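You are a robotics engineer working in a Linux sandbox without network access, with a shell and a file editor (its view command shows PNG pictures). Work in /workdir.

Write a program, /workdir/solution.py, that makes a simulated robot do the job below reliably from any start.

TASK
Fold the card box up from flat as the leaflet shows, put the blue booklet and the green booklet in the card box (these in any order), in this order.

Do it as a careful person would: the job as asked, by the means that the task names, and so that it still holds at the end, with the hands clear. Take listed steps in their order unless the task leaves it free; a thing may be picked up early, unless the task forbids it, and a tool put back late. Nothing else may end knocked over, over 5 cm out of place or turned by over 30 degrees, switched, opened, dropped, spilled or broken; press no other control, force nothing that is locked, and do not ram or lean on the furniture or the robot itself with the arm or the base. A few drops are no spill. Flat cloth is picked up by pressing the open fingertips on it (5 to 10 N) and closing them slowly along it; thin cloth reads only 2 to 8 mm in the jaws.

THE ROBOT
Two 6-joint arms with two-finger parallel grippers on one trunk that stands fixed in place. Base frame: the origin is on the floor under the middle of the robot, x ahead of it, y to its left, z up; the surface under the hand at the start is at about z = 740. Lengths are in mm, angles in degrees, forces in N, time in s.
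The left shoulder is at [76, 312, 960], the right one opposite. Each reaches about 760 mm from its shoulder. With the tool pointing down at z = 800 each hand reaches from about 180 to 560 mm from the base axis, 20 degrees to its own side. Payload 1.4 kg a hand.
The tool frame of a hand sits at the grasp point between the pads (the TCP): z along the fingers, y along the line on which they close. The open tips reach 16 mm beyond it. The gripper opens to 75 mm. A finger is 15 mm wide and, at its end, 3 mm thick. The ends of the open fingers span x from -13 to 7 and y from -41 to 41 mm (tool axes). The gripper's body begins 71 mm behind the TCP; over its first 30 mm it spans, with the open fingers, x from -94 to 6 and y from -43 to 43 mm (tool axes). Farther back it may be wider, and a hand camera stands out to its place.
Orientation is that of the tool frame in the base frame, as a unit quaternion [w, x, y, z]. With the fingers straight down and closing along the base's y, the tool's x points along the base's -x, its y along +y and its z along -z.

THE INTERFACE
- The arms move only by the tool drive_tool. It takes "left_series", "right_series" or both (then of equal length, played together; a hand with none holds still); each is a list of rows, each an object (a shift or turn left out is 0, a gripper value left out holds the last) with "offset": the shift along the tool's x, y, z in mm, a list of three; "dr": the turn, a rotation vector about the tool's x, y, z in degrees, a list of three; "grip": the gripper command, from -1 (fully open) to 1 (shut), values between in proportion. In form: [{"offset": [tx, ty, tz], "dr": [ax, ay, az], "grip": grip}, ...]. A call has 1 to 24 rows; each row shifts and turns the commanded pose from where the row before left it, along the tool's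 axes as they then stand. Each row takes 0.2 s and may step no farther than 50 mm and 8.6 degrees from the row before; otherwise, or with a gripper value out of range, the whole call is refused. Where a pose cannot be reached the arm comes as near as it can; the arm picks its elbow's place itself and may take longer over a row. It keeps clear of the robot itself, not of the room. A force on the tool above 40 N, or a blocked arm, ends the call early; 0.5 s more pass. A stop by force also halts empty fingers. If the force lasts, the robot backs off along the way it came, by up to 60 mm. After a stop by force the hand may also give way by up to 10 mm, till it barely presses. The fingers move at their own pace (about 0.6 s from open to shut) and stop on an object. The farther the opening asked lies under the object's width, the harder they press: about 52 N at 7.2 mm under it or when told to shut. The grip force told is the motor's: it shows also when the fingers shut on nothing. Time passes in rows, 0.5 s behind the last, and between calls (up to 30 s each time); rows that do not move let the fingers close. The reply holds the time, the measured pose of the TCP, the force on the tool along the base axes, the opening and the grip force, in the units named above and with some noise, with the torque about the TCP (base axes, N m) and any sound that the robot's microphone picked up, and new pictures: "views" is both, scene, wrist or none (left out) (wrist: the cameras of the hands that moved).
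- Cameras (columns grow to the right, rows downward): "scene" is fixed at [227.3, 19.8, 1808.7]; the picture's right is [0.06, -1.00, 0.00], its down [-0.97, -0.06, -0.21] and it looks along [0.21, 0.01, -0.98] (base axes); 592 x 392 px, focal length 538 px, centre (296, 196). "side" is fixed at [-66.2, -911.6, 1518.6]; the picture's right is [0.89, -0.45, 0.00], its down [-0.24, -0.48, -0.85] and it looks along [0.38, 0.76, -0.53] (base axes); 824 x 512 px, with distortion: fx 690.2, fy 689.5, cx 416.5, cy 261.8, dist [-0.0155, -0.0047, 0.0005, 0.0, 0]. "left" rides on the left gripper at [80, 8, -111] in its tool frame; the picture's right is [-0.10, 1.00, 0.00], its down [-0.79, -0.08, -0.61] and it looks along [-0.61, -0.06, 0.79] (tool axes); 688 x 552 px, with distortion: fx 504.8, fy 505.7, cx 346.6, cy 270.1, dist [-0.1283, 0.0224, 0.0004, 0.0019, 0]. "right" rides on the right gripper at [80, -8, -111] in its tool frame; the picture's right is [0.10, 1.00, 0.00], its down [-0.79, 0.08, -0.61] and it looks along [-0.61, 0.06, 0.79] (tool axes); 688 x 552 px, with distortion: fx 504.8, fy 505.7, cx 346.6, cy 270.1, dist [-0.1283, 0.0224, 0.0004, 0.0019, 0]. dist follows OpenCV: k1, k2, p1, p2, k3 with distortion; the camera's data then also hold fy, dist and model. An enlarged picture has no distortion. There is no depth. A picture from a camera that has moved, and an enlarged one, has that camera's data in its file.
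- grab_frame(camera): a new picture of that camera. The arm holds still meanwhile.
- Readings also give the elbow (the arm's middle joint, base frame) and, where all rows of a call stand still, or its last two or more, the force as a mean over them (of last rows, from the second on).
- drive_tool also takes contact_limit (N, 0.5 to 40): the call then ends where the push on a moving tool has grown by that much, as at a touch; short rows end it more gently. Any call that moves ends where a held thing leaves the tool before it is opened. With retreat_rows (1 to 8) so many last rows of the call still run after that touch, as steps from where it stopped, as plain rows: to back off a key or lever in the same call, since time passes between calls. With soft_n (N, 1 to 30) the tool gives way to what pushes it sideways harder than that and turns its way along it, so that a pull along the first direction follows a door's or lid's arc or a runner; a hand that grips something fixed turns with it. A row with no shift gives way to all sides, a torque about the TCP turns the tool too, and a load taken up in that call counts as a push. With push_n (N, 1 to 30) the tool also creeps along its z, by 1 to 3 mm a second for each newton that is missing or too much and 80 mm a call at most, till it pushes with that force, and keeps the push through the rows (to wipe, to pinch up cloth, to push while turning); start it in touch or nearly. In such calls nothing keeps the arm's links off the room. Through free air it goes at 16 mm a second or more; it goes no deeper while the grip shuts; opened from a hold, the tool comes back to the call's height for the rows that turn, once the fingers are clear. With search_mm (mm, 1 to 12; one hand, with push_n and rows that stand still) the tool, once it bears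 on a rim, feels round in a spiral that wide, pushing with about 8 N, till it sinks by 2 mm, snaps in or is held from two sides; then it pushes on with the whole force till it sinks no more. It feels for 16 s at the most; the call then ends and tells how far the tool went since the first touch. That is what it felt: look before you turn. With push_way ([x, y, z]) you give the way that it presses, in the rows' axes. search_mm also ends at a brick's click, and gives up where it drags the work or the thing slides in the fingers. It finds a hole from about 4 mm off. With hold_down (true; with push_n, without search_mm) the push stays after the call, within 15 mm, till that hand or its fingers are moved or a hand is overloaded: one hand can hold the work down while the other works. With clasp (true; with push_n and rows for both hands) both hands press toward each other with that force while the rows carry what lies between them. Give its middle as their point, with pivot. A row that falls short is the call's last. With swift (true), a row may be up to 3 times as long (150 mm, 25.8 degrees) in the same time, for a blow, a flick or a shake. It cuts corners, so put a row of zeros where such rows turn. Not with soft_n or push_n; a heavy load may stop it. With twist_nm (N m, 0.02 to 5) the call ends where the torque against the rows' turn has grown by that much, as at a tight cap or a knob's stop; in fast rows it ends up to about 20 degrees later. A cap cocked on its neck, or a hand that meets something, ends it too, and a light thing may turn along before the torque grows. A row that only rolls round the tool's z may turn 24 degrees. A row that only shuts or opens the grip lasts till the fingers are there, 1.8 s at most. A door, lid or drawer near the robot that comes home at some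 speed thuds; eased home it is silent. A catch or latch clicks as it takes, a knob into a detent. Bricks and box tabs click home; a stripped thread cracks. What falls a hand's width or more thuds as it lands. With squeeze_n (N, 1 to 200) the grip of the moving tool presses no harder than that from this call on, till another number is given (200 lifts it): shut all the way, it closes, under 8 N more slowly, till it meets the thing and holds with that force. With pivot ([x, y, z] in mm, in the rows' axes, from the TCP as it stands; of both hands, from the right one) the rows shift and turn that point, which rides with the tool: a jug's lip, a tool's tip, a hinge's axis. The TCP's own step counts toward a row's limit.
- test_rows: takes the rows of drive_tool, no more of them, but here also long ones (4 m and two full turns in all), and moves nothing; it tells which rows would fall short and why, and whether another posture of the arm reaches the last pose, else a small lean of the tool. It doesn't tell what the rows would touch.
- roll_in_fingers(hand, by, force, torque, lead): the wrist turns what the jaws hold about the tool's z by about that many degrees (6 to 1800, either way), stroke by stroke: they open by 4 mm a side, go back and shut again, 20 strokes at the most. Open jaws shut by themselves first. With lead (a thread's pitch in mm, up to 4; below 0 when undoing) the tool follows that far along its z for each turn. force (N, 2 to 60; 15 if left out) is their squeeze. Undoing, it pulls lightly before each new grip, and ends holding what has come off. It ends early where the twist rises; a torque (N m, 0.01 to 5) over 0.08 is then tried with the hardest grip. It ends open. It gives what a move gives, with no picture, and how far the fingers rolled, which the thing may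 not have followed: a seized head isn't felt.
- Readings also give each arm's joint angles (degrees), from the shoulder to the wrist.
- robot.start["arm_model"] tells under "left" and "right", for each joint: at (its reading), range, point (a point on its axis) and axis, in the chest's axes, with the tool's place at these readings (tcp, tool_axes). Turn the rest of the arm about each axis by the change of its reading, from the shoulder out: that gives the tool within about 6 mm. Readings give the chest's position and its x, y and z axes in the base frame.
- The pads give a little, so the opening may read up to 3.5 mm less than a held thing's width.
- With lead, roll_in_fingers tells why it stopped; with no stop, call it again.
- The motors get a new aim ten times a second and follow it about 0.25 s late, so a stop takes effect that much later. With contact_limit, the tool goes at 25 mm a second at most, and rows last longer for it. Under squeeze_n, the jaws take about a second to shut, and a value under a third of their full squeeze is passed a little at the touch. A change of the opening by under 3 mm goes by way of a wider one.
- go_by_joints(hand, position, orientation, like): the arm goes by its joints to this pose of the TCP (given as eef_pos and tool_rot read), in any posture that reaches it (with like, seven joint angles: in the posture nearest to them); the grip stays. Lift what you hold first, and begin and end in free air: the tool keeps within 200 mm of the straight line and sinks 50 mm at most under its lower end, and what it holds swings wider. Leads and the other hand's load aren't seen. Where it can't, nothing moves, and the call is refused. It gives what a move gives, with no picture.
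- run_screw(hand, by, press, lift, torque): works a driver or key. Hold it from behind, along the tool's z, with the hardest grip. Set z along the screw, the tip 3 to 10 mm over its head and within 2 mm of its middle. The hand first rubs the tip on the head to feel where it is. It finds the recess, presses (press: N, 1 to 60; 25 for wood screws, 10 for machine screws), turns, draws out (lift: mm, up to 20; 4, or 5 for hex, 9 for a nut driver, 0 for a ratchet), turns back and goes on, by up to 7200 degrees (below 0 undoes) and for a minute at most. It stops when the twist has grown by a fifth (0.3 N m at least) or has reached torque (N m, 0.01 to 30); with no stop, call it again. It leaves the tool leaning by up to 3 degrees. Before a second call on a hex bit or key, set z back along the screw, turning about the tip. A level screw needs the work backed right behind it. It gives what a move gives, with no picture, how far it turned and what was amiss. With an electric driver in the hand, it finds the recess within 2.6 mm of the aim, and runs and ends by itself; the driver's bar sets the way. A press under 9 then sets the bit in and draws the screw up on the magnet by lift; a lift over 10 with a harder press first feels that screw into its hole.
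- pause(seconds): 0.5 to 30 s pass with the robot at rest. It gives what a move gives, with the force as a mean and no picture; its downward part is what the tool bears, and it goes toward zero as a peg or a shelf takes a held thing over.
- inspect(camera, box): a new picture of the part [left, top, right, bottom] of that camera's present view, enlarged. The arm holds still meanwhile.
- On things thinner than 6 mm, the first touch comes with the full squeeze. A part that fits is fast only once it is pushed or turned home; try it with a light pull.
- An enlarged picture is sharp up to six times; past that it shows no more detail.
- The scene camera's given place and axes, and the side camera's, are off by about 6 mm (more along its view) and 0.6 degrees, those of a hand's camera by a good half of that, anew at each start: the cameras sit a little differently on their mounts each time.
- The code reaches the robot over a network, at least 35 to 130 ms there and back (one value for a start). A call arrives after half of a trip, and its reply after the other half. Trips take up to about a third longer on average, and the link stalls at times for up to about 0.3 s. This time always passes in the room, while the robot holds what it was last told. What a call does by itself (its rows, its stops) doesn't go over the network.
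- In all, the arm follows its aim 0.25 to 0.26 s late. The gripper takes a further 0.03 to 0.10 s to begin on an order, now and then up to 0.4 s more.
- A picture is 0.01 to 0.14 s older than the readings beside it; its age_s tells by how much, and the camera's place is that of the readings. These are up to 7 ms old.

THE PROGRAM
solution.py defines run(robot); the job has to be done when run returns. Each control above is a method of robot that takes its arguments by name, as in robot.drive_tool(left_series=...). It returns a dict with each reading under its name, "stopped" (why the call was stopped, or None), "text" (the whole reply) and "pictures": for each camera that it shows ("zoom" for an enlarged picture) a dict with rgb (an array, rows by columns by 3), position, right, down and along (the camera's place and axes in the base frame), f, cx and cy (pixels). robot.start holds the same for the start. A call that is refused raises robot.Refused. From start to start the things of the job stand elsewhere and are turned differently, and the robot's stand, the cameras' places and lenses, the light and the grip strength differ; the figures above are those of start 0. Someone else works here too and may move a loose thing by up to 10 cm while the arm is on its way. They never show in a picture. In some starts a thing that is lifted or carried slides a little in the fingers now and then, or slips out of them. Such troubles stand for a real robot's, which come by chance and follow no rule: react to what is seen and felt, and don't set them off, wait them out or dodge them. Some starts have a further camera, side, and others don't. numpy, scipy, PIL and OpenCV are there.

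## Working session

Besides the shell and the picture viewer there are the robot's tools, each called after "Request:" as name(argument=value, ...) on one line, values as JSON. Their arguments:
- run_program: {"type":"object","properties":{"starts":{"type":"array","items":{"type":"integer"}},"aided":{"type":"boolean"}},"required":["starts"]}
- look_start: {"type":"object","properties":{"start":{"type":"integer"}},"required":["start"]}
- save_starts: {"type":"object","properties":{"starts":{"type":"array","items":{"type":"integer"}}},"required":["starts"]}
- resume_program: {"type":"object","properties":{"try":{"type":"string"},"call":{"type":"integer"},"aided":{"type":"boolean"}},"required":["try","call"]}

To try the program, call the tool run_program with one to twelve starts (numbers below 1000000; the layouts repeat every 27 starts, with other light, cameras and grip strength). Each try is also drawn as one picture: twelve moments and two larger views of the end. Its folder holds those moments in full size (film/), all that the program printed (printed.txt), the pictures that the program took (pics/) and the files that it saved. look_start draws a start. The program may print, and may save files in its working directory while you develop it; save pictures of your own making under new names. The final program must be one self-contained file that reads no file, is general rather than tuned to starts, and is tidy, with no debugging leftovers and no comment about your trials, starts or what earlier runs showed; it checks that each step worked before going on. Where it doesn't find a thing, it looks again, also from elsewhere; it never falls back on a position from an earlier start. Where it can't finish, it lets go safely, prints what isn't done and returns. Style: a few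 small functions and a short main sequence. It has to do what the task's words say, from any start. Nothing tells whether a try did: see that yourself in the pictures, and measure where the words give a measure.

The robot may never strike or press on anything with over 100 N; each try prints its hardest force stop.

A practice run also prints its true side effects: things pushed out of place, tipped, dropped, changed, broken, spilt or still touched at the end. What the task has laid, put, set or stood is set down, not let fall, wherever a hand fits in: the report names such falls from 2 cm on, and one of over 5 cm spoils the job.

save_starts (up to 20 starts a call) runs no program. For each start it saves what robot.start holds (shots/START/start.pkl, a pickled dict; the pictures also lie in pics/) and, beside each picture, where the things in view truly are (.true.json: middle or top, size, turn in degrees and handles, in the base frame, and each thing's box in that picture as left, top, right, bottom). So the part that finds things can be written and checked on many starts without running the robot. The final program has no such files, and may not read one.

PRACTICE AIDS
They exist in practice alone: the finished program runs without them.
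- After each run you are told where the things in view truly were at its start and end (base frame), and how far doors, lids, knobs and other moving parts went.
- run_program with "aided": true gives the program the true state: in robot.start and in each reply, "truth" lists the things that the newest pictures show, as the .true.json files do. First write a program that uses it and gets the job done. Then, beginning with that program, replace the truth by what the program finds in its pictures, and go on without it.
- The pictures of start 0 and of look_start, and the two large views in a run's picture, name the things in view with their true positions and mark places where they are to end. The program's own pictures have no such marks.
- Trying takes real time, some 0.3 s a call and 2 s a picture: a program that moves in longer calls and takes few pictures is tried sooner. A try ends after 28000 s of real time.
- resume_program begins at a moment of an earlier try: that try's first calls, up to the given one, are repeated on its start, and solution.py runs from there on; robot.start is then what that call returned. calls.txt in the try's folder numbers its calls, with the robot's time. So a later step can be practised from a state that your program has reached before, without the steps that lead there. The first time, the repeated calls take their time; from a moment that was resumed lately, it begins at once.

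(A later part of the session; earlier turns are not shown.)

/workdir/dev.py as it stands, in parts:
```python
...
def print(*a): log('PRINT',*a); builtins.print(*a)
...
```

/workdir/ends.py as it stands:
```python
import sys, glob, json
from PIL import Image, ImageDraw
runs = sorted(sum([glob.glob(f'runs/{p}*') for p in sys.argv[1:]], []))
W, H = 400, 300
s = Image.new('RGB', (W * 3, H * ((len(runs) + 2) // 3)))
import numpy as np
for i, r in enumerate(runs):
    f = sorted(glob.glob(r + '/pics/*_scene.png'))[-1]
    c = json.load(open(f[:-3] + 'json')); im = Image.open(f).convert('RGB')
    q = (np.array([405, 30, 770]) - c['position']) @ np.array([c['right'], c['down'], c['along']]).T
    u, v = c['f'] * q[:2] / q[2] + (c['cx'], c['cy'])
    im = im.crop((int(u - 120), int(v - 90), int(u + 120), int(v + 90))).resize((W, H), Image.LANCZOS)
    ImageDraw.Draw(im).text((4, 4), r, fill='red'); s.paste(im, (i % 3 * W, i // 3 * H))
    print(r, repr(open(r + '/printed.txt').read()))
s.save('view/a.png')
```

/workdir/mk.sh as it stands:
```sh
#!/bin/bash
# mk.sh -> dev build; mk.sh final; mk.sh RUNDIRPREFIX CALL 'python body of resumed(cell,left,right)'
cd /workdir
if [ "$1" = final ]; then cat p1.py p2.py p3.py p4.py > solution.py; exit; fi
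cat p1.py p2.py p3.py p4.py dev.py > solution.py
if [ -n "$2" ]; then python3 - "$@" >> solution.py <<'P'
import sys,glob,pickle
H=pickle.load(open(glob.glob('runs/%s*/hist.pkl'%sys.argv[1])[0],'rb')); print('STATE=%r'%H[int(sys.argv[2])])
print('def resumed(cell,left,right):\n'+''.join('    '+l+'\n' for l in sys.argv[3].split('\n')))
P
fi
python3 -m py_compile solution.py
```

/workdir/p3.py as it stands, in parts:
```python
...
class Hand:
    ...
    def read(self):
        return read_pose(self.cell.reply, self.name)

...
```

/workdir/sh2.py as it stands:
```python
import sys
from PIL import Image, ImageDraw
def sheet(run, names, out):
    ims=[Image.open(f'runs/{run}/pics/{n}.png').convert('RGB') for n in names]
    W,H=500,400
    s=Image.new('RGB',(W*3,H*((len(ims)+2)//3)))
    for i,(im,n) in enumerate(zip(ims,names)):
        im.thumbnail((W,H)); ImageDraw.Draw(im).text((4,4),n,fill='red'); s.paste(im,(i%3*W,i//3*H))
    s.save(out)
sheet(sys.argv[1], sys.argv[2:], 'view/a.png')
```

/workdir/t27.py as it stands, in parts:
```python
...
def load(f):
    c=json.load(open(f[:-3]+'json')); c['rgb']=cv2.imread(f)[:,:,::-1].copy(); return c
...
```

```bash
cd /workdir && ./mk.sh final; r=$(ls -d runs/* | tail -1); echo $r; grep -n "COVER" $r/log.txt | head -1; sed -n '/COVER blue/,$p' $r/log.txt | cut -c1-140
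```

```text
runs/100_start8119
194:215 COVER blue [439 328.2 774] err [-0.5 1.3] 1 z 763.0 tilt 0
215 COVER blue [439 328.2 774] err [-0.5 1.3] 1 z 763.0 tilt 0
216 pick_book:1 l op74.3  box[0.4 -0.3 0.3]
217 pick_book:2 l [-9 321 102] e [3 -2 2] op74.3  box[0.4 -0.3 0.3]
219 COVER blue [436.4 331.3 774] err [2.1 -1.8] 1 z 763.0 tilt 0
220 pick_book:5 l [-6 314 66] e [2 1 2] op74.3  box[0.4 -0.3 0.3]
222 COVER blue [435.6 331.2 774] err [2.9 -1.7] 1 z 763.0 tilt 0
223 pick_book:5 l [-7 314 65] e [1 2 1] op74.3  box[0.4 -0.3 0.3]
224 lower:2 l [-8 312 37] e [1 0 2] op74.3  box[0.4 -0.3 0.3]
225 pick_book:7 l [-8 312 34] e [0 0 3] op74.3  box[0.4 -0.3 0.3]
226 lower:2 l [-7 313 0] e [1 1 10] op74.3  box[0.4 -0.3 0.3]
227 pick_book:9 l [-11 314 1] e [-3 1 -2] op74.3  box[0.4 -0.3 0.3]
228 pick_book:10 l op55.8  box[0.4 -0.3 0.3]
229 lay_bookl:3 l [-10 313 74] e [-2 1 -2] op55.8  box[0.4 -0.3 0.3]
230 lay_bookl:5 l [1 38 74] e [1 2 -2] op55.8  box[0.4 -0.3 0.3]
231 lower:2 l [1 38 29] e [1 2 1] op55.8  box[0.4 -0.3 0.3]
232 lay_bookl:9 l [0 37 8] e [0 1 3] op55.8  box[0.4 -0.3 0.3]
233 lay_bookl:12 l op63.9  box[0.4 2.7 0.3]
234 lay_bookl:13 l [-14 36 98] e [1 0 -2] op63.9  box[0.4 2.7 0.3]
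235 park:4 l [-179 461 187] e [1 2 -1] op63.9  box[0.4 2.7 0.3]
236 FIT n [315, 314]  [441.4 21.6 -0.6] box[0 -0.1 0.4]
237 COVER blue [444.2 60.5 774] err [0.4 0] 0 z 766.0 tilt 0
238 FIT n [313, 313]  [441.5 21.6 -0.6] box[-0.1 -0.1 0.4]
239 COVER green [557.4 -339.6 774] err [1.8 1.7] -2 z 759.0 tilt 15
240 pick_book:1 r op74.6  box[-0.1 -0.1 0.4]
241 pick_book:2 r [104 357 104] e [0 -2 4] op74.6  box[-0.1 -0.1 0.4]
243 COVER green [554.7 -340.9 774] err [4.5 3] 1 z 759.0 tilt 15
HIDDEN
244 sight_cov:7 r [68 358 126] e [-7 -1 1] op74.6  box[-0.1 -0.1 0.4]
246 COVER green [554 -340.9 774] err [5.2 3] 1 z 759.0 tilt 15
247 pick_book:5 r [115 360 66] e [-1 -1 2] op74.6  box[-0.1 -0.1 0.4]
249 COVER green [555.2 -339.9 774] err [4 2] 0 z 759.0 tilt 15
HIDDEN
250 sight_cov:7 r [68 357 124] e [-4 -1 -1] op74.6  box[-0.1 -0.1 0.4]
252 COVER green [554 -340.2 774] err [5.2 2.3] 1 z 759.0 tilt 15
HIDDEN
253 sight_cov:7 r [73 359 161] e [-33 -2 1] op74.6  box[-0.1 -0.1 0.4]
255 COVER green [554.7 -341.4 774] err [4.5 3.5] 1 z 759.0 tilt 15
256 pick_book:5 r [116 361 63] e [-1 -1 -1] op74.6  box[-0.1 -0.1 0.4]
257 lower:2 r [117 361 38] e [0 -1 3] op74.6  box[-0.1 -0.1 0.4]
258 pick_book:7 r [116 363 34] e [0 1 3] op74.6  box[-0.1 -0.1 0.4]
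259 lower:2 r [117 362 0] e [0 0 10] op74.5  box[-0.1 -0.1 0.4]
260 pick_book:9 r [113 361 1] e [-4 -1 -3] op74.6  box[-0.1 -0.1 0.4]
261 pick_book:10 r op59.7  box[-0.1 -0.1 0.4]
262 lay_bookl:3 r [114 361 69] e [-3 -1 -7] op59.7  box[-0.1 -0.1 0.4]
263 lay_bookl:5 r [-1 37 75] e [-1 1 -1] op58.1  box[-0.1 -0.1 0.4]
264 lower:2 r [-1 37 28] e [-1 1 0] op58.1  box[-0.1 -0.1 0.4]
265 lay_bookl:9 r [-3 38 15] e [-3 2 10] op58.1  box[-0.1 -0.1 0.4]
266 lay_bookl:12 r op66.0  box[-0.1 -1.1 0.4]
267 lay_bookl:13 r [-15 37 99] e [0 1 -1] op66.0  box[-0.1 -1.1 0.4]
268 park:4 r [-173 505 183] e [-2 1 -5] op66.0  box[-0.1 -1.1 0.4]
269 FIT n [329, 330]  [441.8 20.6 -0.8] box[-0.3 -0.1 0.6]
270 COVER green [444.4 -18.7 774] err [0.9 1.2] 0 z 766.0 tilt 0
END 270  [3 40 13] [4 -38 13]
```

```bash
cd /workdir && ./mk.sh final && python3 -m py_compile solution.py && awk 'length>120' solution.py; grep -n -i "truth\|open(\|pickle\|HIDDEN" solution.py; mkdir -p old/v78 && cp p?.py solution.py old/v78/ && md5sum solution.py && wc -l solution.py
```

```text
998b1bb68f066d7c6d2c9aea4c661fe4  solution.py
1208 solution.py
```

Request:
run_program(starts=[8121,8122,8123,8124,8125,8126], aided=false)

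```text
start 8121: the program ran to its end; ended at 392 s after 252 calls; force stops 0; side effects: none; picture: runs/101_start8121/film.png
truly, at the start (base frame, mm): card box middle [412.0, 60.0, 753.0], turned -90.0 degrees; blue booklet middle [487.0, 386.0, 763.0], turned 174.0 degrees; card box inside top [416.0, 60.0, 755.0], turned -90.0 degrees; green booklet middle [308.0, -229.0, 763.0], turned 145.0 degrees; card box right front ear middle [328.0, -57.0, 753.0], turned to 0.0 degrees (shut 90.0, open 0.0); card box right wall top middle [412.0, -85.0, 753.0], turned to 0.0 degrees (shut 90.0, open 0.0); card box right outer wall middle [412.0, -58.0, 753.0], turned to 0.0 degrees (shut 90.0, open 0.0); card box right inner wall middle [412.0, -112.0, 753.0], turned to 0.0 degrees (shut 90.0, open 0.0); card box front wall middle [327.0, 60.0, 753.0], turned to 0.0 degrees (shut 90.0, open 0.0); blue work board middle [402.0, 60.0, 746.0], turned -90.0 degrees; card box right back ear middle [496.0, -57.0, 753.0], turned to 0.0 degrees (shut 90.0, open 0.0); card box back wall middle [498.0, 60.0, 753.0], turned to 0.0 degrees (shut 90.0, open 0.0); card box left front ear middle [328.0, 177.0, 753.0], turned to 0.0 degrees (shut 90.0, open 0.0); card box left outer wall middle [412.0, 177.0, 753.0], turned to 0.0 degrees (shut 90.0, open 0.0); card box left wall top middle [412.0, 205.0, 753.0], turned to 0.0 degrees (shut 90.0, open 0.0); card box left back ear middle [497.0, 177.0, 753.0], turned to 0.0 degrees (shut 90.0, open 0.0)
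truly, at the end (base frame, mm): card box middle [394.0, 63.0, 753.0], turned -90.0 degrees; blue booklet middle [396.0, 100.0, 766.0], turned 90.0 degrees; card box inside top [398.0, 63.0, 755.0], turned -90.0 degrees; green booklet middle [397.0, 26.0, 766.0], turned 90.0 degrees; blue paste cloth middle [582.0, -570.0, 767.0], its own corners [[643.0, -570.0, 755.0], [602.0, -646.0, 746.0], [651.0, -604.0, 746.0], [542.0, -479.0, 741.0]], 20% lying open; card box left wall top middle [393.0, 153.0, 802.0], turned to 80.3 degrees (shut 90.0, open 0.0); card box left front ear middle [359.0, 152.0, 777.0], turned to 89.5 degrees (shut 90.0, open 0.0); card box left outer wall middle [393.0, 156.0, 778.0], turned to 89.5 degrees (shut 90.0, open 0.0); card box left inner wall middle [393.0, 149.0, 779.0], turned to 98.7 degrees (shut 90.0, open 0.0); card box left back ear middle [429.0, 153.0, 778.0], turned to 89.5 degrees (shut 90.0, open 0.0)
truly, parts that move: card box right front ear turns from 90 (shut) to 0 (open) degrees: 0 at the start, 0 to 159.1 on the way, 89.5 at the end; card box right wall top turns from 90 (shut) to 0 (open) degrees: 0 at the start, 0 to 99.9 on the way, 80.3 at the end; card box right outer wall turns from 90 (shut) to 0 (open) degrees: 0 at the start, 0 to 90.6 on the way, 89.5 at the end; card box right inner wall turns from 90 (shut) to 0 (open) degrees: 0 at the start, 0 to 110.2 on the way, 98.7 at the end; card box front wall turns from 90 (shut) to 0 (open) degrees: 0 at the start, 0 to 94.7 on the way, 89.3 at the end; card box right back ear turns from 90 (shut) to 0 (open) degrees: 0 at the start, -30.2 to 159.8 on the way, 89.5 at the end; card box back wall turns from 90 (shut) to 0 (open) degrees: 0 at the start, 0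 to 149.4 on the way, 87.2 at the end; card box left front ear turns from 90 (shut) to 0 (open) degrees: 0 at the start, 0 to 159.7 on the way, 89.5 at the end

start 8122: the program ran to its end; ended at 383 s after 253 calls; force stops 0; side effects: none; picture: runs/101_start8122/film.png
truly, at the start (base frame, mm): card box middle [412.0, 23.0, 753.0], turned -90.0 degrees; blue booklet middle [470.0, 339.0, 763.0], turned -42.0 degrees; card box inside top [416.0, 23.0, 755.0], turned -90.0 degrees; green booklet middle [458.0, -266.0, 763.0], turned 7.0 degrees; card box left front ear middle [328.0, 140.0, 753.0], turned to 0.0 degrees (shut 90.0, open 0.0); card box front wall middle [326.0, 23.0, 753.0], turned to 0.0 degrees (shut 90.0, open 0.0); card box left outer wall middle [412.0, 141.0, 753.0], turned to 0.0 degrees (shut 90.0, open 0.0); card box left wall top middle [412.0, 168.0, 753.0], turned to 0.0 degrees (shut 90.0, open 0.0); card box left inner wall middle [412.0, 195.0, 753.0], turned to 0.0 degrees (shut 90.0, open 0.0); blue work board middle [402.0, 23.0, 746.0], turned -90.0 degrees; card box right front ear middle [328.0, -94.0, 753.0], turned to 0.0 degrees (shut 90.0, open 0.0); card box left back ear middle [496.0, 140.0, 753.0], turned to 0.0 degrees (shut 90.0, open 0.0); card box right outer wall middle [412.0, -95.0, 753.0], turned to 0.0 degrees (shut 90.0, open 0.0); card box right wall top middle [412.0, -122.0, 753.0], turned to 0.0 degrees (shut 90.0, open 0.0); card box back wall middle [498.0, 23.0, 753.0], turned to 0.0 degrees (shut 90.0, open 0.0); card box right inner wall middle [412.0, -149.0, 753.0], turned to 0.0 degrees (shut 90.0, open 0.0)
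truly, at the end (base frame, mm): card box middle [372.0, 27.0, 753.0], turned -89.0 degrees; blue booklet middle [373.0, 63.0, 766.0], turned -88.0 degrees; card box inside top [376.0, 28.0, 755.0], turned -89.0 degrees; green booklet middle [372.0, -8.0, 766.0], turned 91.0 degrees; blue paste cloth middle [582.0, -620.0, 767.0], its own corners [[644.0, -620.0, 755.0], [602.0, -696.0, 746.0], [651.0, -654.0, 746.0], [542.0, -529.0, 741.0]], 20% lying open; card box left wall top middle [370.0, 118.0, 802.0], turned to 80.5 degrees (shut 90.0, open 0.0); card box left front ear middle [335.0, 117.0, 776.0], turned to 89.5 degrees (shut 90.0, open 0.0); card box left outer wall middle [370.0, 121.0, 778.0], turned to 89.5 degrees (shut 90.0, open 0.0); card box left inner wall middle [370.0, 114.0, 779.0], turned to 98.5 degrees (shut 90.0, open 0.0); card box left back ear middle [404.0, 118.0, 777.0], turned to 89.5 degrees (shut 90.0, open 0.0); card box right wall top middle [374.0, -63.0, 802.0], turned to 81.2 degrees (shut 90.0, open 0.0)
truly, parts that move: card box left front ear turns from 90 (shut) to 0 (open) degrees: 0 at the start, 0 to 157.6 on the way, 89.5 at the end; card box front wall turns from 90 (shut) to 0 (open) degrees: 0 at the start, 0 to 94.4 on the way, 89.7 at the end; card box left outer wall turns from 90 (shut) to 0 (open) degrees: 0 at the start, 0 to 90.6 on the way, 89.5 at the end; card box left wall top turns from 90 (shut) to 0 (open) degrees: 0 at the start, 0 to 99.6 on the way, 80.5 at the end; card box left inner wall turns from 90 (shut) to 0 (open) degrees: 0 at the start, 0 to 110.2 on the way, 98.5 at the end; card box right front ear turns from 90 (shut) to 0 (open) degrees: 0 at the start, 0 to 159.3 on the way, 89.5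 at the end; card box left back ear turns from 90 (shut) to 0 (open) degrees: 0 at the start, -38.2 to 156.7 on the way, 89.5 at the end; card box right outer wall turns from 90 (shut) to 0 (open) degrees: 0 at the start, 0 to 90.6 on the way, 89.5 at the end

start 8123: the program ran to its end; ended at 430 s after 292 calls; force stops 0; side effects: none; picture: runs/101_start8123/film.png
truly, at the start (base frame, mm): card box middle [418.0, 30.0, 753.0], turned -90.0 degrees; blue booklet middle [427.0, 406.0, 758.0], turned 125.0 degrees; card box inside top [422.0, 30.0, 755.0], turned -90.0 degrees; green booklet middle [494.0, -271.0, 763.0], turned -39.0 degrees; card box left front ear middle [333.0, 146.0, 753.0], turned to 0.0 degrees (shut 90.0, open 0.0); card box front wall middle [333.0, 29.0, 753.0], turned to 0.0 degrees (shut 90.0, open 0.0); card box left outer wall middle [417.0, 147.0, 753.0], turned to 0.0 degrees (shut 90.0, open 0.0); card box left wall top middle [417.0, 175.0, 753.0], turned to 0.0 degrees (shut 90.0, open 0.0); card box left inner wall middle [417.0, 201.0, 753.0], turned to 0.0 degrees (shut 90.0, open 0.0); blue work board middle [408.0, 30.0, 746.0], turned -90.0 degrees; card box left back ear middle [502.0, 147.0, 753.0], turned to 0.0 degrees (shut 90.0, open 0.0); card box back wall middle [504.0, 30.0, 753.0], turned to 0.0 degrees (shut 90.0, open 0.0); card box right front ear middle [335.0, -88.0, 753.0], turned to 0.0 degrees (shut 90.0, open 0.0); card box right outer wall middle [419.0, -88.0, 753.0], turned to 0.0 degrees (shut 90.0, open 0.0); card box right wall top middle [419.0, -115.0, 753.0], turned to 0.0 degrees (shut 90.0, open 0.0); card box right back ear middle [504.0, -86.0, 753.0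], turned to 0.0 degrees (shut 90.0, open 0.0)
truly, at the end (base frame, mm): card box middle [401.0, 41.0, 753.0], turned -85.0 degrees; blue booklet middle [399.0, 77.0, 766.0], turned 95.0 degrees; card box inside top [405.0, 41.0, 755.0], turned -85.0 degrees; green booklet middle [405.0, 5.0, 766.0], turned -85.0 degrees; blue paste cloth middle [582.0, -620.0, 767.0], its own corners [[643.0, -620.0, 755.0], [602.0, -696.0, 746.0], [651.0, -654.0, 746.0], [542.0, -529.0, 741.0]], 20% lying open; card box left wall top middle [393.0, 130.0, 802.0], turned to 80.9 degrees (shut 90.0, open 0.0); card box left front ear middle [358.0, 127.0, 776.0], turned to 89.5 degrees (shut 90.0, open 0.0); card box left outer wall middle [393.0, 134.0, 778.0], turned to 89.5 degrees (shut 90.0, open 0.0); card box left inner wall middle [393.0, 127.0, 779.0], turned to 98.1 degrees (shut 90.0, open 0.0); card box left back ear middle [428.0, 133.0, 776.0], turned to 89.5 degrees (shut 90.0, open 0.0)
truly, parts that move: card box left front ear turns from 90 (shut) to 0 (open) degrees: 0 at the start, 0 to 157.7 on the way, 89.5 at the end; card box front wall turns from 90 (shut) to 0 (open) degrees: 0 at the start, 0 to 94.1 on the way, 89.6 at the end; card box left outer wall turns from 90 (shut) to 0 (open) degrees: 0 at the start, 0 to 90.6 on the way, 89.5 at the end; card box left wall top turns from 90 (shut) to 0 (open) degrees: 0 at the start, 0 to 99.9 on the way, 80.9 at the end; card box left inner wall turns from 90 (shut) to 0 (open) degrees: 0 at the start, 0 to 107.2 on the way, 98.1 at the end; card box left back ear turns from 90 (shut) to 0 (open) degrees: 0 at the start, -36.3 to 157.2 on the way, 89.5 at the end; card box back wall turns from 90 (shut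) to 0 (open) degrees: 0 at the start, 0 to 151.1 on the way, 89.6 at the end; card box right front ear turns from 90 (shut) to 0 (open) degrees: 0 at the start, 0 to 158 on the way, 89.5 at the end
Trying to close the left end: the finger has slid off the flap

start 8124: the program ran to its end; ended at 371 s after 251 calls; force stops 0; side effects: none; picture: runs/101_start8124/film.png
truly, at the start (base frame, mm): card box middle [466.0, -28.0, 753.0], turned -89.0 degrees; blue booklet middle [498.0, 263.0, 763.0], turned -12.0 degrees; card box inside top [470.0, -28.0, 755.0], turned -89.0 degrees; green booklet middle [437.0, -338.0, 763.0], turned 73.0 degrees; card box right inner wall middle [469.0, -200.0, 753.0], turned to 0.0 degrees (shut 90.0, open 0.0); card box left inner wall middle [463.0, 144.0, 753.0], turned to 0.0 degrees (shut 90.0, open 0.0); card box right front ear middle [383.0, -146.0, 753.0], turned to 0.0 degrees (shut 90.0, open 0.0); card box left front ear middle [380.0, 87.0, 753.0], turned to 0.0 degrees (shut 90.0, open 0.0); card box right wall top middle [468.0, -173.0, 753.0], turned to 0.0 degrees (shut 90.0, open 0.0); card box left wall top middle [464.0, 117.0, 753.0], turned to 0.0 degrees (shut 90.0, open 0.0)
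truly, at the end (base frame, mm): card box middle [395.0, -34.0, 753.0], turned -89.0 degrees; blue booklet middle [383.0, 2.0, 766.0], turned -88.0 degrees; card box inside top [399.0, -33.0, 755.0], turned -89.0 degrees; green booklet middle [399.0, -71.0, 766.0], turned 91.0 degrees; card box right wall top middle [397.0, -124.0, 802.0], turned to 81.4 degrees (shut 90.0, open 0.0); card box right front ear middle [362.0, -124.0, 776.0], turned to 89.5 degrees (shut 90.0, open 0.0); card box right outer wall middle [397.0, -127.0, 778.0], turned to 89.5 degrees (shut 90.0, open 0.0); card box right inner wall middle [397.0, -120.0, 779.0], turned to 97.7 degrees (shut 90.0, open 0.0); blue paste cloth middle [632.0, -670.0, 767.0], its own corners [[693.0, -670.0, 755.0], [652.0, -746.0, 746.0], [701.0, -704.0, 746.0], [592.0, -579.0, 741.0]], 20% lying open; card box right back ear middle [432.0, -123.0, 777.0], turned to 89.5 degrees (shut 90.0, open 0.0)
truly, parts that move: card box right inner wall turns from 90 (shut) to 0 (open) degrees: 0 at the start, 0 to 105.3 on the way, 97.7 at the end; card box left inner wall turns from 90 (shut) to 0 (open) degrees: 0 at the start, 0 to 109.2 on the way, 98.3 at the end; card box right front ear turns from 90 (shut) to 0 (open) degrees: 0 at the start, 0 to 158.4 on the way, 89.5 at the end; card box left front ear turns from 90 (shut) to 0 (open) degrees: 0 at the start, 0 to 158.8 on the way, 89.5 at the end; card box right wall top turns from 90 (shut) to 0 (open) degrees: 0 at the start, 0 to 99.7 on the way, 81.4 at the end; card box left wall top turns from 90 (shut) to 0 (open) degrees: 0 at the start, 0 to 99.5 on the way, 80.8 at the end; card box right outer wall turns from 90 (shut) to 0 (open) degrees: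 0 at the start, 0 to 90.6 on the way, 89.5 at the end; card box front wall turns from 90 (shut) to 0 (open) degrees: 0 at the start, 0 to 93.1 on the way, 89.6 at the end

start 8125: the program ran to its end; ended at 403 s after 275 calls; force stops 1, the hardest at 40 N; side effects: none; picture: runs/101_start8125/film.png
truly, at the start (base frame, mm): card box middle [370.0, -12.0, 753.0], turned -90.0 degrees; blue booklet middle [329.0, 244.0, 763.0], turned 21.0 degrees; card box inside top [374.0, -12.0, 755.0], turned -90.0 degrees; green booklet middle [317.0, -314.0, 763.0], turned -141.0 degrees; card box left front ear middle [285.0, 104.0, 753.0], turned to 0.0 degrees (shut 90.0, open 0.0); card box left outer wall middle [369.0, 105.0, 753.0], turned to 0.0 degrees (shut 90.0, open 0.0); card box front wall middle [284.0, -13.0, 753.0], turned to 0.0 degrees (shut 90.0, open 0.0); card box left wall top middle [369.0, 132.0, 753.0], turned to 0.0 degrees (shut 90.0, open 0.0); card box right front ear middle [286.0, -130.0, 753.0], turned to 0.0 degrees (shut 90.0, open 0.0); card box left inner wall middle [369.0, 159.0, 753.0], turned to 0.0 degrees (shut 90.0, open 0.0); card box right inner wall middle [370.0, -184.0, 753.0], turned to 0.0 degrees (shut 90.0, open 0.0); card box right wall top middle [370.0, -157.0, 753.0], turned to 0.0 degrees (shut 90.0, open 0.0); card box right outer wall middle [370.0, -130.0, 753.0], turned to 0.0 degrees (shut 90.0, open 0.0); blue work board middle [360.0, -12.0, 746.0], turned -90.0 degrees; card box left back ear middle [453.0, 105.0, 753.0], turned to 0.0 degrees (shut 90.0, open 0.0); card box right back ear middle [454.0, -129.0, 753.0], turned to 0.0 degrees (shut 90.0, open 0.0)
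truly, at the end (base frame, mm): card box middle [420.0, -8.0, 753.0], turned -85.0 degrees; blue booklet middle [421.0, 27.0, 766.0], turned 95.0 degrees; card box inside top [424.0, -8.0, 755.0], turned -85.0 degrees; green booklet middle [426.0, -45.0, 766.0], turned -84.0 degrees; blue paste cloth middle [532.0, -620.0, 767.0], its own corners [[593.0, -620.0, 755.0], [552.0, -696.0, 746.0], [601.0, -654.0, 746.0], [492.0, -529.0, 741.0]], 20% lying open; card box left wall top middle [411.0, 82.0, 802.0], turned to 81.2 degrees (shut 90.0, open 0.0); rag tray middle [637.0, -632.0, 747.0], turned -90.0 degrees; card box left front ear middle [377.0, 78.0, 777.0], turned to 89.5 degrees (shut 90.0, open 0.0); card box left outer wall middle [411.0, 85.0, 778.0], turned to 89.5 degrees (shut 90.0, open 0.0); card box right front ear middle [394.0, -101.0, 777.0], turned to 89.5 degrees (shut 90.0, open 0.0); card box left inner wall middle [412.0, 78.0, 779.0], turned to 97.9 degrees (shut 90.0, open 0.0)
truly, parts that move: card box left front ear turns from 90 (shut) to 0 (open) degrees: 0 at the start, 0 to 156.3 on the way, 89.5 at the end; card box left outer wall turns from 90 (shut) to 0 (open) degrees: 0 at the start, 0 to 90.6 on the way, 89.5 at the end; card box front wall turns from 90 (shut) to 0 (open) degrees: 0 at the start, 0 to 94.8 on the way, 89 at the end; card box left wall top turns from 90 (shut) to 0 (open) degrees: 0 at the start, 0 to 99.5 on the way, 81.2 at the end; card box right front ear turns from 90 (shut) to 0 (open) degrees: 0 at the start, 0 to 159.4 on the way, 89.5 at the end; card box left inner wall turns from 90 (shut) to 0 (open) degrees: 0 at the start, 0 to 109.8 on the way, 97.9 at the end; card box right inner wall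 turns from 90 (shut) to 0 (open) degrees: 0 at the start, 0 to 104.8 on the way, 98.5 at the end; card box right wall top turns from 90 (shut) to 0 (open) degrees: 0 at the start, 0 to 99.9 on the way, 80.5 at the end
Trying to close the left end: stopped in row 9 (left hand): the force on the tool passed its limit at 40 N (the readings are from after the stop); the commanded pose is now the measured one

start 8126: the program ran to its end; ended at 382 s after 262 calls; force stops 0; side effects: none; picture: runs/101_start8126/film.png
truly, at the start (base frame, mm): card box middle [473.0, 29.0, 753.0], turned -90.0 degrees; blue booklet middle [389.0, 368.0, 763.0], turned -86.0 degrees; card box inside top [477.0, 29.0, 755.0], turned -90.0 degrees; green booklet middle [399.0, -282.0, 763.0], turned 118.0 degrees; card box right front ear middle [389.0, -88.0, 753.0], turned to 0.0 degrees (shut 90.0, open 0.0); card box left front ear middle [388.0, 145.0, 753.0], turned to 0.0 degrees (shut 90.0, open 0.0); card box left inner wall middle [472.0, 201.0, 753.0], turned to 0.0 degrees (shut 90.0, open 0.0); card box left wall top middle [472.0, 174.0, 753.0], turned to 0.0 degrees (shut 90.0, open 0.0); card box left outer wall middle [472.0, 146.0, 753.0], turned to 0.0 degrees (shut 90.0, open 0.0); card box right wall top middle [473.0, -116.0, 753.0], turned to 0.0 degrees (shut 90.0, open 0.0); card box right outer wall middle [473.0, -89.0, 753.0], turned to 0.0 degrees (shut 90.0, open 0.0); card box right inner wall middle [473.0, -143.0, 753.0], turned to 0.0 degrees (shut 90.0, open 0.0); card box front wall middle [387.0, 29.0, 753.0], turned to 0.0 degrees (shut 90.0, open 0.0); blue work board middle [463.0, 29.0, 746.0], turned -90.0 degrees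; card box left back ear middle [556.0, 146.0, 753.0], turned to 0.0 degrees (shut 90.0, open 0.0); card box right back ear middle [557.0, -88.0, 753.0], turned to 0.0 degrees (shut 90.0, open 0.0)
truly, at the end (base frame, mm): card box middle [397.0, 20.0, 753.0], turned -90.0 degrees; blue booklet middle [400.0, 56.0, 766.0], turned -90.0 degrees; card box inside top [401.0, 20.0, 755.0], turned -90.0 degrees; green booklet middle [401.0, -18.0, 766.0], turned 90.0 degrees; card box left wall top middle [398.0, 110.0, 802.0], turned to 80.7 degrees (shut 90.0, open 0.0); card box left front ear middle [363.0, 110.0, 776.0], turned to 89.5 degrees (shut 90.0, open 0.0); card box left outer wall middle [398.0, 113.0, 778.0], turned to 89.5 degrees (shut 90.0, open 0.0); card box left inner wall middle [398.0, 106.0, 779.0], turned to 98.3 degrees (shut 90.0, open 0.0); blue paste cloth middle [632.0, -620.0, 767.0], its own corners [[693.0, -620.0, 755.0], [652.0, -696.0, 746.0], [701.0, -654.0, 746.0], [592.0, -529.0, 741.0]], 20% lying open; card box left back ear middle [433.0, 110.0, 778.0], turned to 89.5 degrees (shut 90.0, open 0.0)
truly, parts that move: card box right front ear turns from 90 (shut) to 0 (open) degrees: 0 at the start, 0 to 158.2 on the way, 89.5 at the end; card box left front ear turns from 90 (shut) to 0 (open) degrees: 0 at the start, 0 to 156 on the way, 89.5 at the end; card box left inner wall turns from 90 (shut) to 0 (open) degrees: 0 at the start, 0 to 104.8 on the way, 98.3 at the end; card box left wall top turns from 90 (shut) to 0 (open) degrees: 0 at the start, 0 to 99.9 on the way, 80.7 at the end; card box left outer wall turns from 90 (shut) to 0 (open) degrees: 0 at the start, 0 to 90.6 on the way, 89.5 at the end; card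 box right wall top turns from 90 (shut) to 0 (open) degrees: 0 at the start, 0 to 99.8 on the way, 80.6 at the end; card box right outer wall turns from 90 (shut) to 0 (open) degrees: 0 at the start, 0 to 90.6 on the way, 89.5 at the end; card box right inner wall turns from 90 (shut) to 0 (open) degrees: 0 at the start, 0 to 106 on the way, 98.4 at the end
```

```bash
cd /workdir && python3 ends.py 101; grep -n -i "stop" runs/101_start8125/calls.txt | cut -c1-200; ls runs/101_start8125/pics | grep png | tr '\n' ' '; ls runs/101_start8125/film; sed -n 95,135p runs/101_start8125/calls.txt | tr '\n' ';'
```

```text
runs/101_start8121 ''
runs/101_start8122 ''
runs/101_start8123 'Trying to close the left end: the finger has slid off the flap\n'
runs/101_start8124 ''
runs/101_start8125 'Trying to close the left end: stopped in row 9 (left hand): the force on the tool passed its limit at 40 N (the readings are from after the stop); the commanded pose is now the measured one\n'
runs/101_start8126 ''
000_left.png 000_right.png 000_scene.png 000_side.png 003_scene.png 006_right.png 010_right.png 014_right.png 017_right.png 021_right.png 028_scene.png 031_left.png 035_left.png 039_left.png 042_left.png 046_left.png 053_scene.png 057_left.png 070_right.png 091_left.png 117_left.png 122_left.png 132_scene.png 136_right.png 145_left.png 162_left.png 201_left.png 209_right.png 225_right.png 264_scene.png 265_scene.png 269_left.png 272_left.png 287_scene.png 288_scene.png 289_scene.png 290_scene.png 294_right.png 297_right.png 312_scene.png 313_scene.png 00_0s.png
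01_25s.png
02_58s.png
03_76s.png
04_113s.png
05_143s.png
06_202s.png
07_250s.png
08_347s.png
09_377s.png
10_403s.png
11_403s.png
95 151.2 s grab_frame;96 153.0 s drive_tool;97 153.7 s go_by_joints;98 154.5 s drive_tool;99 155.5 s pause;100 155.6 s grab_frame;101 158.3 s drive_tool;102 159.5 s drive_tool;103 161.2 s drive_tool;104 162.5 s go_by_joints;105 163.2 s drive_tool;106 164.4 s drive_tool;107 166.2 s drive_tool;108 167.7 s go_by_joints;109 167.8 s grab_frame;110 170.1 s go_by_joints;111 171.2 s drive_tool;112 172.3 s pause;113 172.4 s grab_frame;114 176.6 s drive_tool;115 178.5 s drive_tool;116 179.9 s drive_tool;117 180.8 s drive_tool;118 182.3 s go_by_joints;119 183.0 s drive_tool;120 184.1 s pause;121 184.1 s grab_frame;122 186.7 s drive_tool;123 190.4 s drive_tool;124 192.2 s drive_tool;125 193.7 s pause;126 195.9 s drive_tool;127 198.4 s drive_tool;128 202.0 s drive_tool;129 208.4 s drive_tool;130 210.0 s pause;131 212.1 s drive_tool;132 213.2 s go_by_joints;133 214.1 s drive_tool;134 215.1 s pause;135 215.2 s grab_frame;
```

View /workdir/view/a.png

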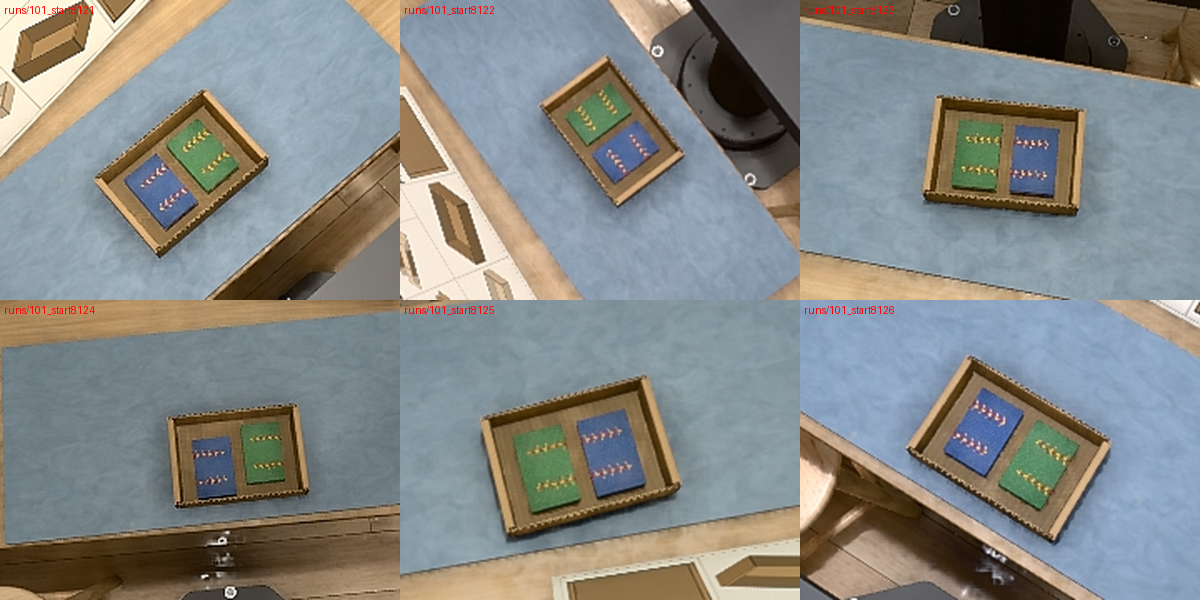

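```bash
cd /workdir && cat > solution.py <<'E'
def run(robot):
    s = robot.start
    print(s['text'][:900])
    for t in s.get('truth', []):
        if t['name'] in ('card box', 'card box left back ear', 'card box back wall', 'card box left outer wall') or 'card box' not in t['name']:
            print(t['name'], t.get('centre'), t.get('now'), t.get('yaw'))
    for c in ('side', 'scene', 'left'):
        robot.grab_frame(camera=c)
E
python3 sh2.py 101_start8125 117_left 122_left 132_scene
```

```text
(no output)
```

Request:
resume_program(try="101_start8125", call=101, aided=true)

```text
start 8125: the program ran to its end; ended at 158 s after 3 calls; force stops 1, the hardest at 40 N; side effects: order box front is still touched; order box leaflet is still touched; picture: runs/102_start8125/film.png
truly, at the start (base frame, mm): card box middle [370.0, -12.0, 753.0], turned -90.0 degrees; blue booklet middle [329.0, 244.0, 763.0], turned 21.0 degrees; card box inside top [374.0, -12.0, 755.0], turned -90.0 degrees; green booklet middle [317.0, -314.0, 763.0], turned -141.0 degrees; card box left front ear middle [285.0, 104.0, 753.0], turned to 0.0 degrees (shut 90.0, open 0.0); card box left outer wall middle [369.0, 105.0, 753.0], turned to 0.0 degrees (shut 90.0, open 0.0); card box front wall middle [284.0, -13.0, 753.0], turned to 0.0 degrees (shut 90.0, open 0.0); card box left wall top middle [369.0, 132.0, 753.0], turned to 0.0 degrees (shut 90.0, open 0.0); card box right front ear middle [286.0, -130.0, 753.0], turned to 0.0 degrees (shut 90.0, open 0.0); card box left inner wall middle [369.0, 159.0, 753.0], turned to 0.0 degrees (shut 90.0, open 0.0); card box right inner wall middle [370.0, -184.0, 753.0], turned to 0.0 degrees (shut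 90.0, open 0.0); card box right wall top middle [370.0, -157.0, 753.0], turned to 0.0 degrees (shut 90.0, open 0.0); card box right outer wall middle [370.0, -130.0, 753.0], turned to 0.0 degrees (shut 90.0, open 0.0); blue work board middle [360.0, -12.0, 746.0], turned -90.0 degrees; card box left back ear middle [453.0, 105.0, 753.0], turned to 0.0 degrees (shut 90.0, open 0.0); card box right back ear middle [454.0, -129.0, 753.0], turned to 0.0 degrees (shut 90.0, open 0.0)
truly, at the end (base frame, mm): card box middle [410.0, 2.0, 756.0], turned -87.0 degrees; blue booklet middle [329.0, 244.0, 763.0], turned 21.0 degrees; card box inside top [414.0, 2.0, 757.0], turned -87.0 degrees; green booklet middle [317.0, -314.0, 763.0], turned -141.0 degrees; card box front wall middle [347.0, -1.0, 781.0], turned to 84.6 degrees (shut 90.0, open 0.0); card box left back ear middle [473.0, 121.0, 779.0], turned to -11.2 degrees (shut 90.0, open 0.0); blue work board middle [360.0, -12.0, 746.0], turned -90.0 degrees; card box right front ear middle [352.0, -118.0, 777.0], turned to 0.0 degrees (shut 90.0, open 0.0); leaflet middle [630.0, 150.0, 873.0], turned -91.0 degrees; card box right outer wall middle [416.0, -115.0, 754.0], turned to 0.9 degrees (shut 90.0, open 0.0); card box left outer wall middle [405.0, 120.0, 757.0], turned to 0.2 degrees (shut 90.0, open 0.0); card box left wall top middle [404.0, 147.0, 758.0], turned to -0.0 degrees (shut 90.0, open 0.0); card box back wall middle [473.0, 5.0, 779.0], turned to 87.3 degrees (shut 90.0, open 0.0); card box left inner wall middle [403.0, 174.0, 758.0], turned to -0.0 degrees (shut 90.0, open 0.0); card box right wall top middle [417.0, -142.0, 754.0], turned to -0.0 degrees (shut 90.0, open 0.0); card box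 left front ear middle [342.0, 116.0, 781.0], turned to 0.0 degrees (shut 90.0, open 0.0)
truly, parts that move: card box left front ear turns from 90 (shut) to 0 (open) degrees: 0 at the start, 0 to 0 on the way, 0 at the end; card box left outer wall turns from 90 (shut) to 0 (open) degrees: 0 at the start, 0 to 0.8 on the way, 0.2 at the end; card box front wall turns from 90 (shut) to 0 (open) degrees: 0 at the start, 0 to 94.8 on the way, 84.6 at the end; card box left wall top turns from 90 (shut) to 0 (open) degrees: 0 at the start, 0 to 0 on the way, -0 at the end; card box right front ear turns from 90 (shut) to 0 (open) degrees: 0 at the start, 0 to 0 on the way, 0 at the end; card box left inner wall turns from 90 (shut) to 0 (open) degrees: 0 at the start, 0 to 0 on the way, -0 at the end; card box right inner wall turns from 90 (shut) to 0 (open) degrees: 0 at the start, 0 to 0 on the way, -0 at the end; card box right wall top turns from 90 (shut) to 0 (open) degrees: 0 at the start, 0 to 0 on the way, -0 at the end
time_s: 158.3
left_eef_pos: [524.1, 123.7, 807.0]
left_tool_rot: [0.237, 0.66, 0.691, -0.176]
left_contact_force: [1.6, -0.5, 0.7]
left_moment: [0.0, 0.02, 0.02]
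left_opening: 55.9
left_finger_force: 0.1
left_joint angles: [15.0, 47.0, 0.0, 80.2, 36.9, 59.1, -68.0]
left_elbow: [266.1, 245.1, 1140.2]
right_eef_pos: [347.9, -20.9, 804.5]
right_tool_rot: [-0.258, 0.71, -0.626, -0.194]
right_contact_force: [-0.1, -0.5, 0.0]
right_moment: [-0.02, -0.11, -0.05]
right_opening: 1.9
right_finger_force: 49.0
right_joint angles: [37.8, 24.2, 0.0, 122.7, 5.5, 63.0, -52.8]
right_elbow: [160.8, -220.7, 1200.8]
left joints allow a turn about the tool's z of: [50.0, -190.0]
chest position: [0.0, 0.1, 960.0]
chest axes: [[1.0, 0.0, 0.0], [0.0, 1.0, 0.0], [0.0, 0.0, 1.0]]
stops so far: 1, the hardest at 40 N
stopped in row 9 (left hand): the force on the tool passed its limit at 40 N (the readings are fro
card box [410.0, 2.0, 756.0] None -87.0
blue booklet [329.0, 244.0, 763.0] None 21.0
green booklet [317.0, -314.0, 763.0] None -141.0
card box left back ear [473.0, 121.0, 779.0] -11.2 None
blue work board [360.0, -12.0, 746.0] None -90.0
leaflet [630.0, 150.0, 873.0] None -91.0
card box left outer wall [405.0, 120.0, 757.0] 0.2 None
card box back wall [473.0, 5.0, 779.0] 87.3 None
```

```bash
cd /workdir && ./mk.sh final; md5sum solution.py; r=$(ls -d runs/* | tail -1); echo $r; ls $r/pics | grep png
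```

```text
998b1bb68f066d7c6d2c9aea4c661fe4  solution.py
runs/102_start8125
126_side.png
127_scene.png
128_left.png
```

View /workdir/view/a.png

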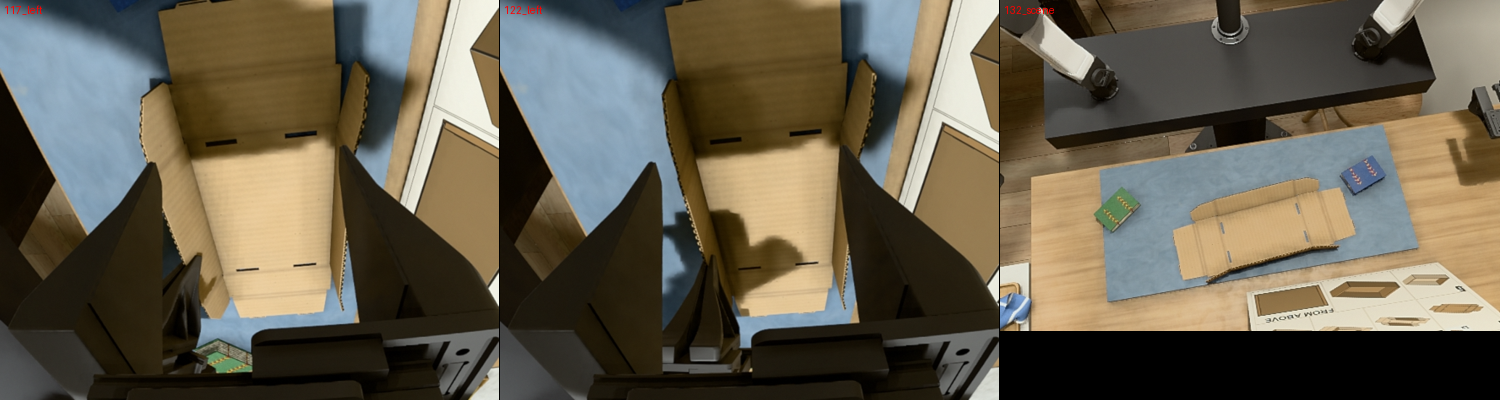

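```bash
cd /workdir && python3 - <<'E'
import json,glob,numpy as np
for n in range(27):
    T={}
    for f in glob.glob('shots/%d/pics/*.true.json'%n):
        j=json.load(open(f)); T.update({t['name']:t for t in (j if isinstance(j,list) else j.get('things') or j.get('truth'))})
    b=T['card box']['centre']; l=T.get('leaflet')
    print(n,b[:2],l and (np.round(np.array(l['centre'])-b),l.get('size'),l.get('yaw'),l.get('tilt')))
E
```

```text
0 [465.0, 30.0] None
1 [516.0, 90.0] None
2 [416.0, 18.0] None
3 [458.0, 95.0] None
4 [457.0, 6.0] None
5 [512.0, 23.0] None
6 [406.0, 104.0] None
7 [312.0, 24.0] (array([267., -84., 120.]), [420.0, 193.0, 265.0], -93.0, 0)
8 [416.0, 20.0] None
9 [421.0, 20.0] None
10 [462.0, 23.0] None
11 [419.0, 9.0] None
12 [416.0, 41.0] None
13 [421.0, 71.0] None
14 [417.0, 10.0] None
15 [467.0, 28.0] None
16 [412.0, 23.0] None
17 [367.0, 65.0] None
18 [421.0, -13.0] None
19 [512.0, 23.0] None
20 [412.0, -15.0] None
21 [412.0, 60.0] None
22 [412.0, 23.0] None
23 [418.0, 30.0] None
24 [466.0, -28.0] None
25 [370.0, -12.0] None
26 [473.0, 29.0] None
```

```bash
cd /workdir && python3 sh2.py 102_start8125 126_side 127_scene 128_left; python3 - <<'E'
import glob,pickle,numpy as np,re
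for d in sorted(glob.glob('/workdir/runs/06[4-8]*')+glob.glob('/workdir/runs/089*')+glob.glob('/workdir/runs/100*')):
    try: H=pickle.load(open(d+'/hist.pkl','rb'))
    except Exception: continue
    L=open(d+'/log.txt').read(); m=re.findall(r'^(\d+) fold_ear:',L,re.M); s=re.findall(r'^(\d+) raise_fro',L,re.M)
    if not m or not s: continue
    exec(open('/workdir/p1.py').read())
    g=lambda n:pickle.loads(H[n]); st=g(int(m[0])); s0=g(int(s[-1])); last=g(int(m[-1]))
    print(d[14:],'home %.0f'%st[1]['box']['home'],'err6 %.0f'%st[3][0]['error'][6],'shifted %.0f'%s0[1]['box']['x'],'ears %.0f %.0f'%(st[1]['box']['x'],last[1]['box']['x']))
E
```

```text
Traceback (most recent call last):
  File "<stdin>", line 9, in <module>
KeyError: 'home'
```

View /workdir/view/a.png

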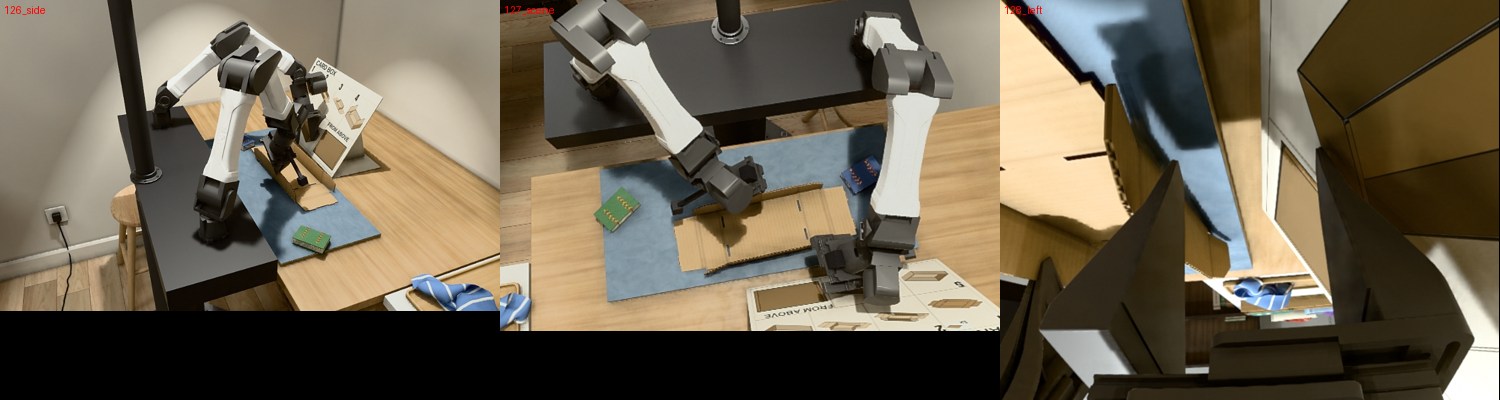

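```bash
cd /workdir && python3 - <<'E'
import glob,pickle,numpy as np,re
for d in sorted(glob.glob('/workdir/runs/06[5-8]*')+glob.glob('/workdir/runs/07[0-4]*')+glob.glob('/workdir/runs/089*')+glob.glob('/workdir/runs/100*')):
    try: H=pickle.load(open(d+'/hist.pkl','rb'))
    except Exception: continue
    L=open(d+'/log.txt').read(); m=re.findall(r'^(\d+) fold_ear:',L,re.M); s=re.findall(r'^(\d+) raise_fro',L,re.M)
    if not m or not s: continue
    g=lambda n:pickle.loads(H[n]); st=g(int(m[0])); s0=g(int(s[-1])); last=g(int(m[-1]))
    if 'home' not in st[1]['box']: continue
    h=st[1]['box']['home']
    if h<400: print(d[14:],'home %.0f'%h,'err6 %.0f'%st[3][0]['error'][6],'shifted %.0f'%(s0[1]['box']['x']-h),'ears %.0f %.0f'%(st[1]['box']['x']-h,last[1]['box']['x']-h))
E
r=$(ls -d runs/06[7-8]*start7 | tail -1); echo $r; grep "fold_ear:\|raise_bac\|press_bac" $r/log.txt | cut -c1-130
```

```text
066_start17 home 368 err6 9 shifted 19 ears 24 34
066_start7 home 316 err6 14 shifted 62 ears 74 80
074_start128 home 397 err6 -6 shifted -25 ears -12 -4
ls: cannot access 'runs/06[7-8]*start7': No such file or directory
grep: /log.txt: No such file or directory
```

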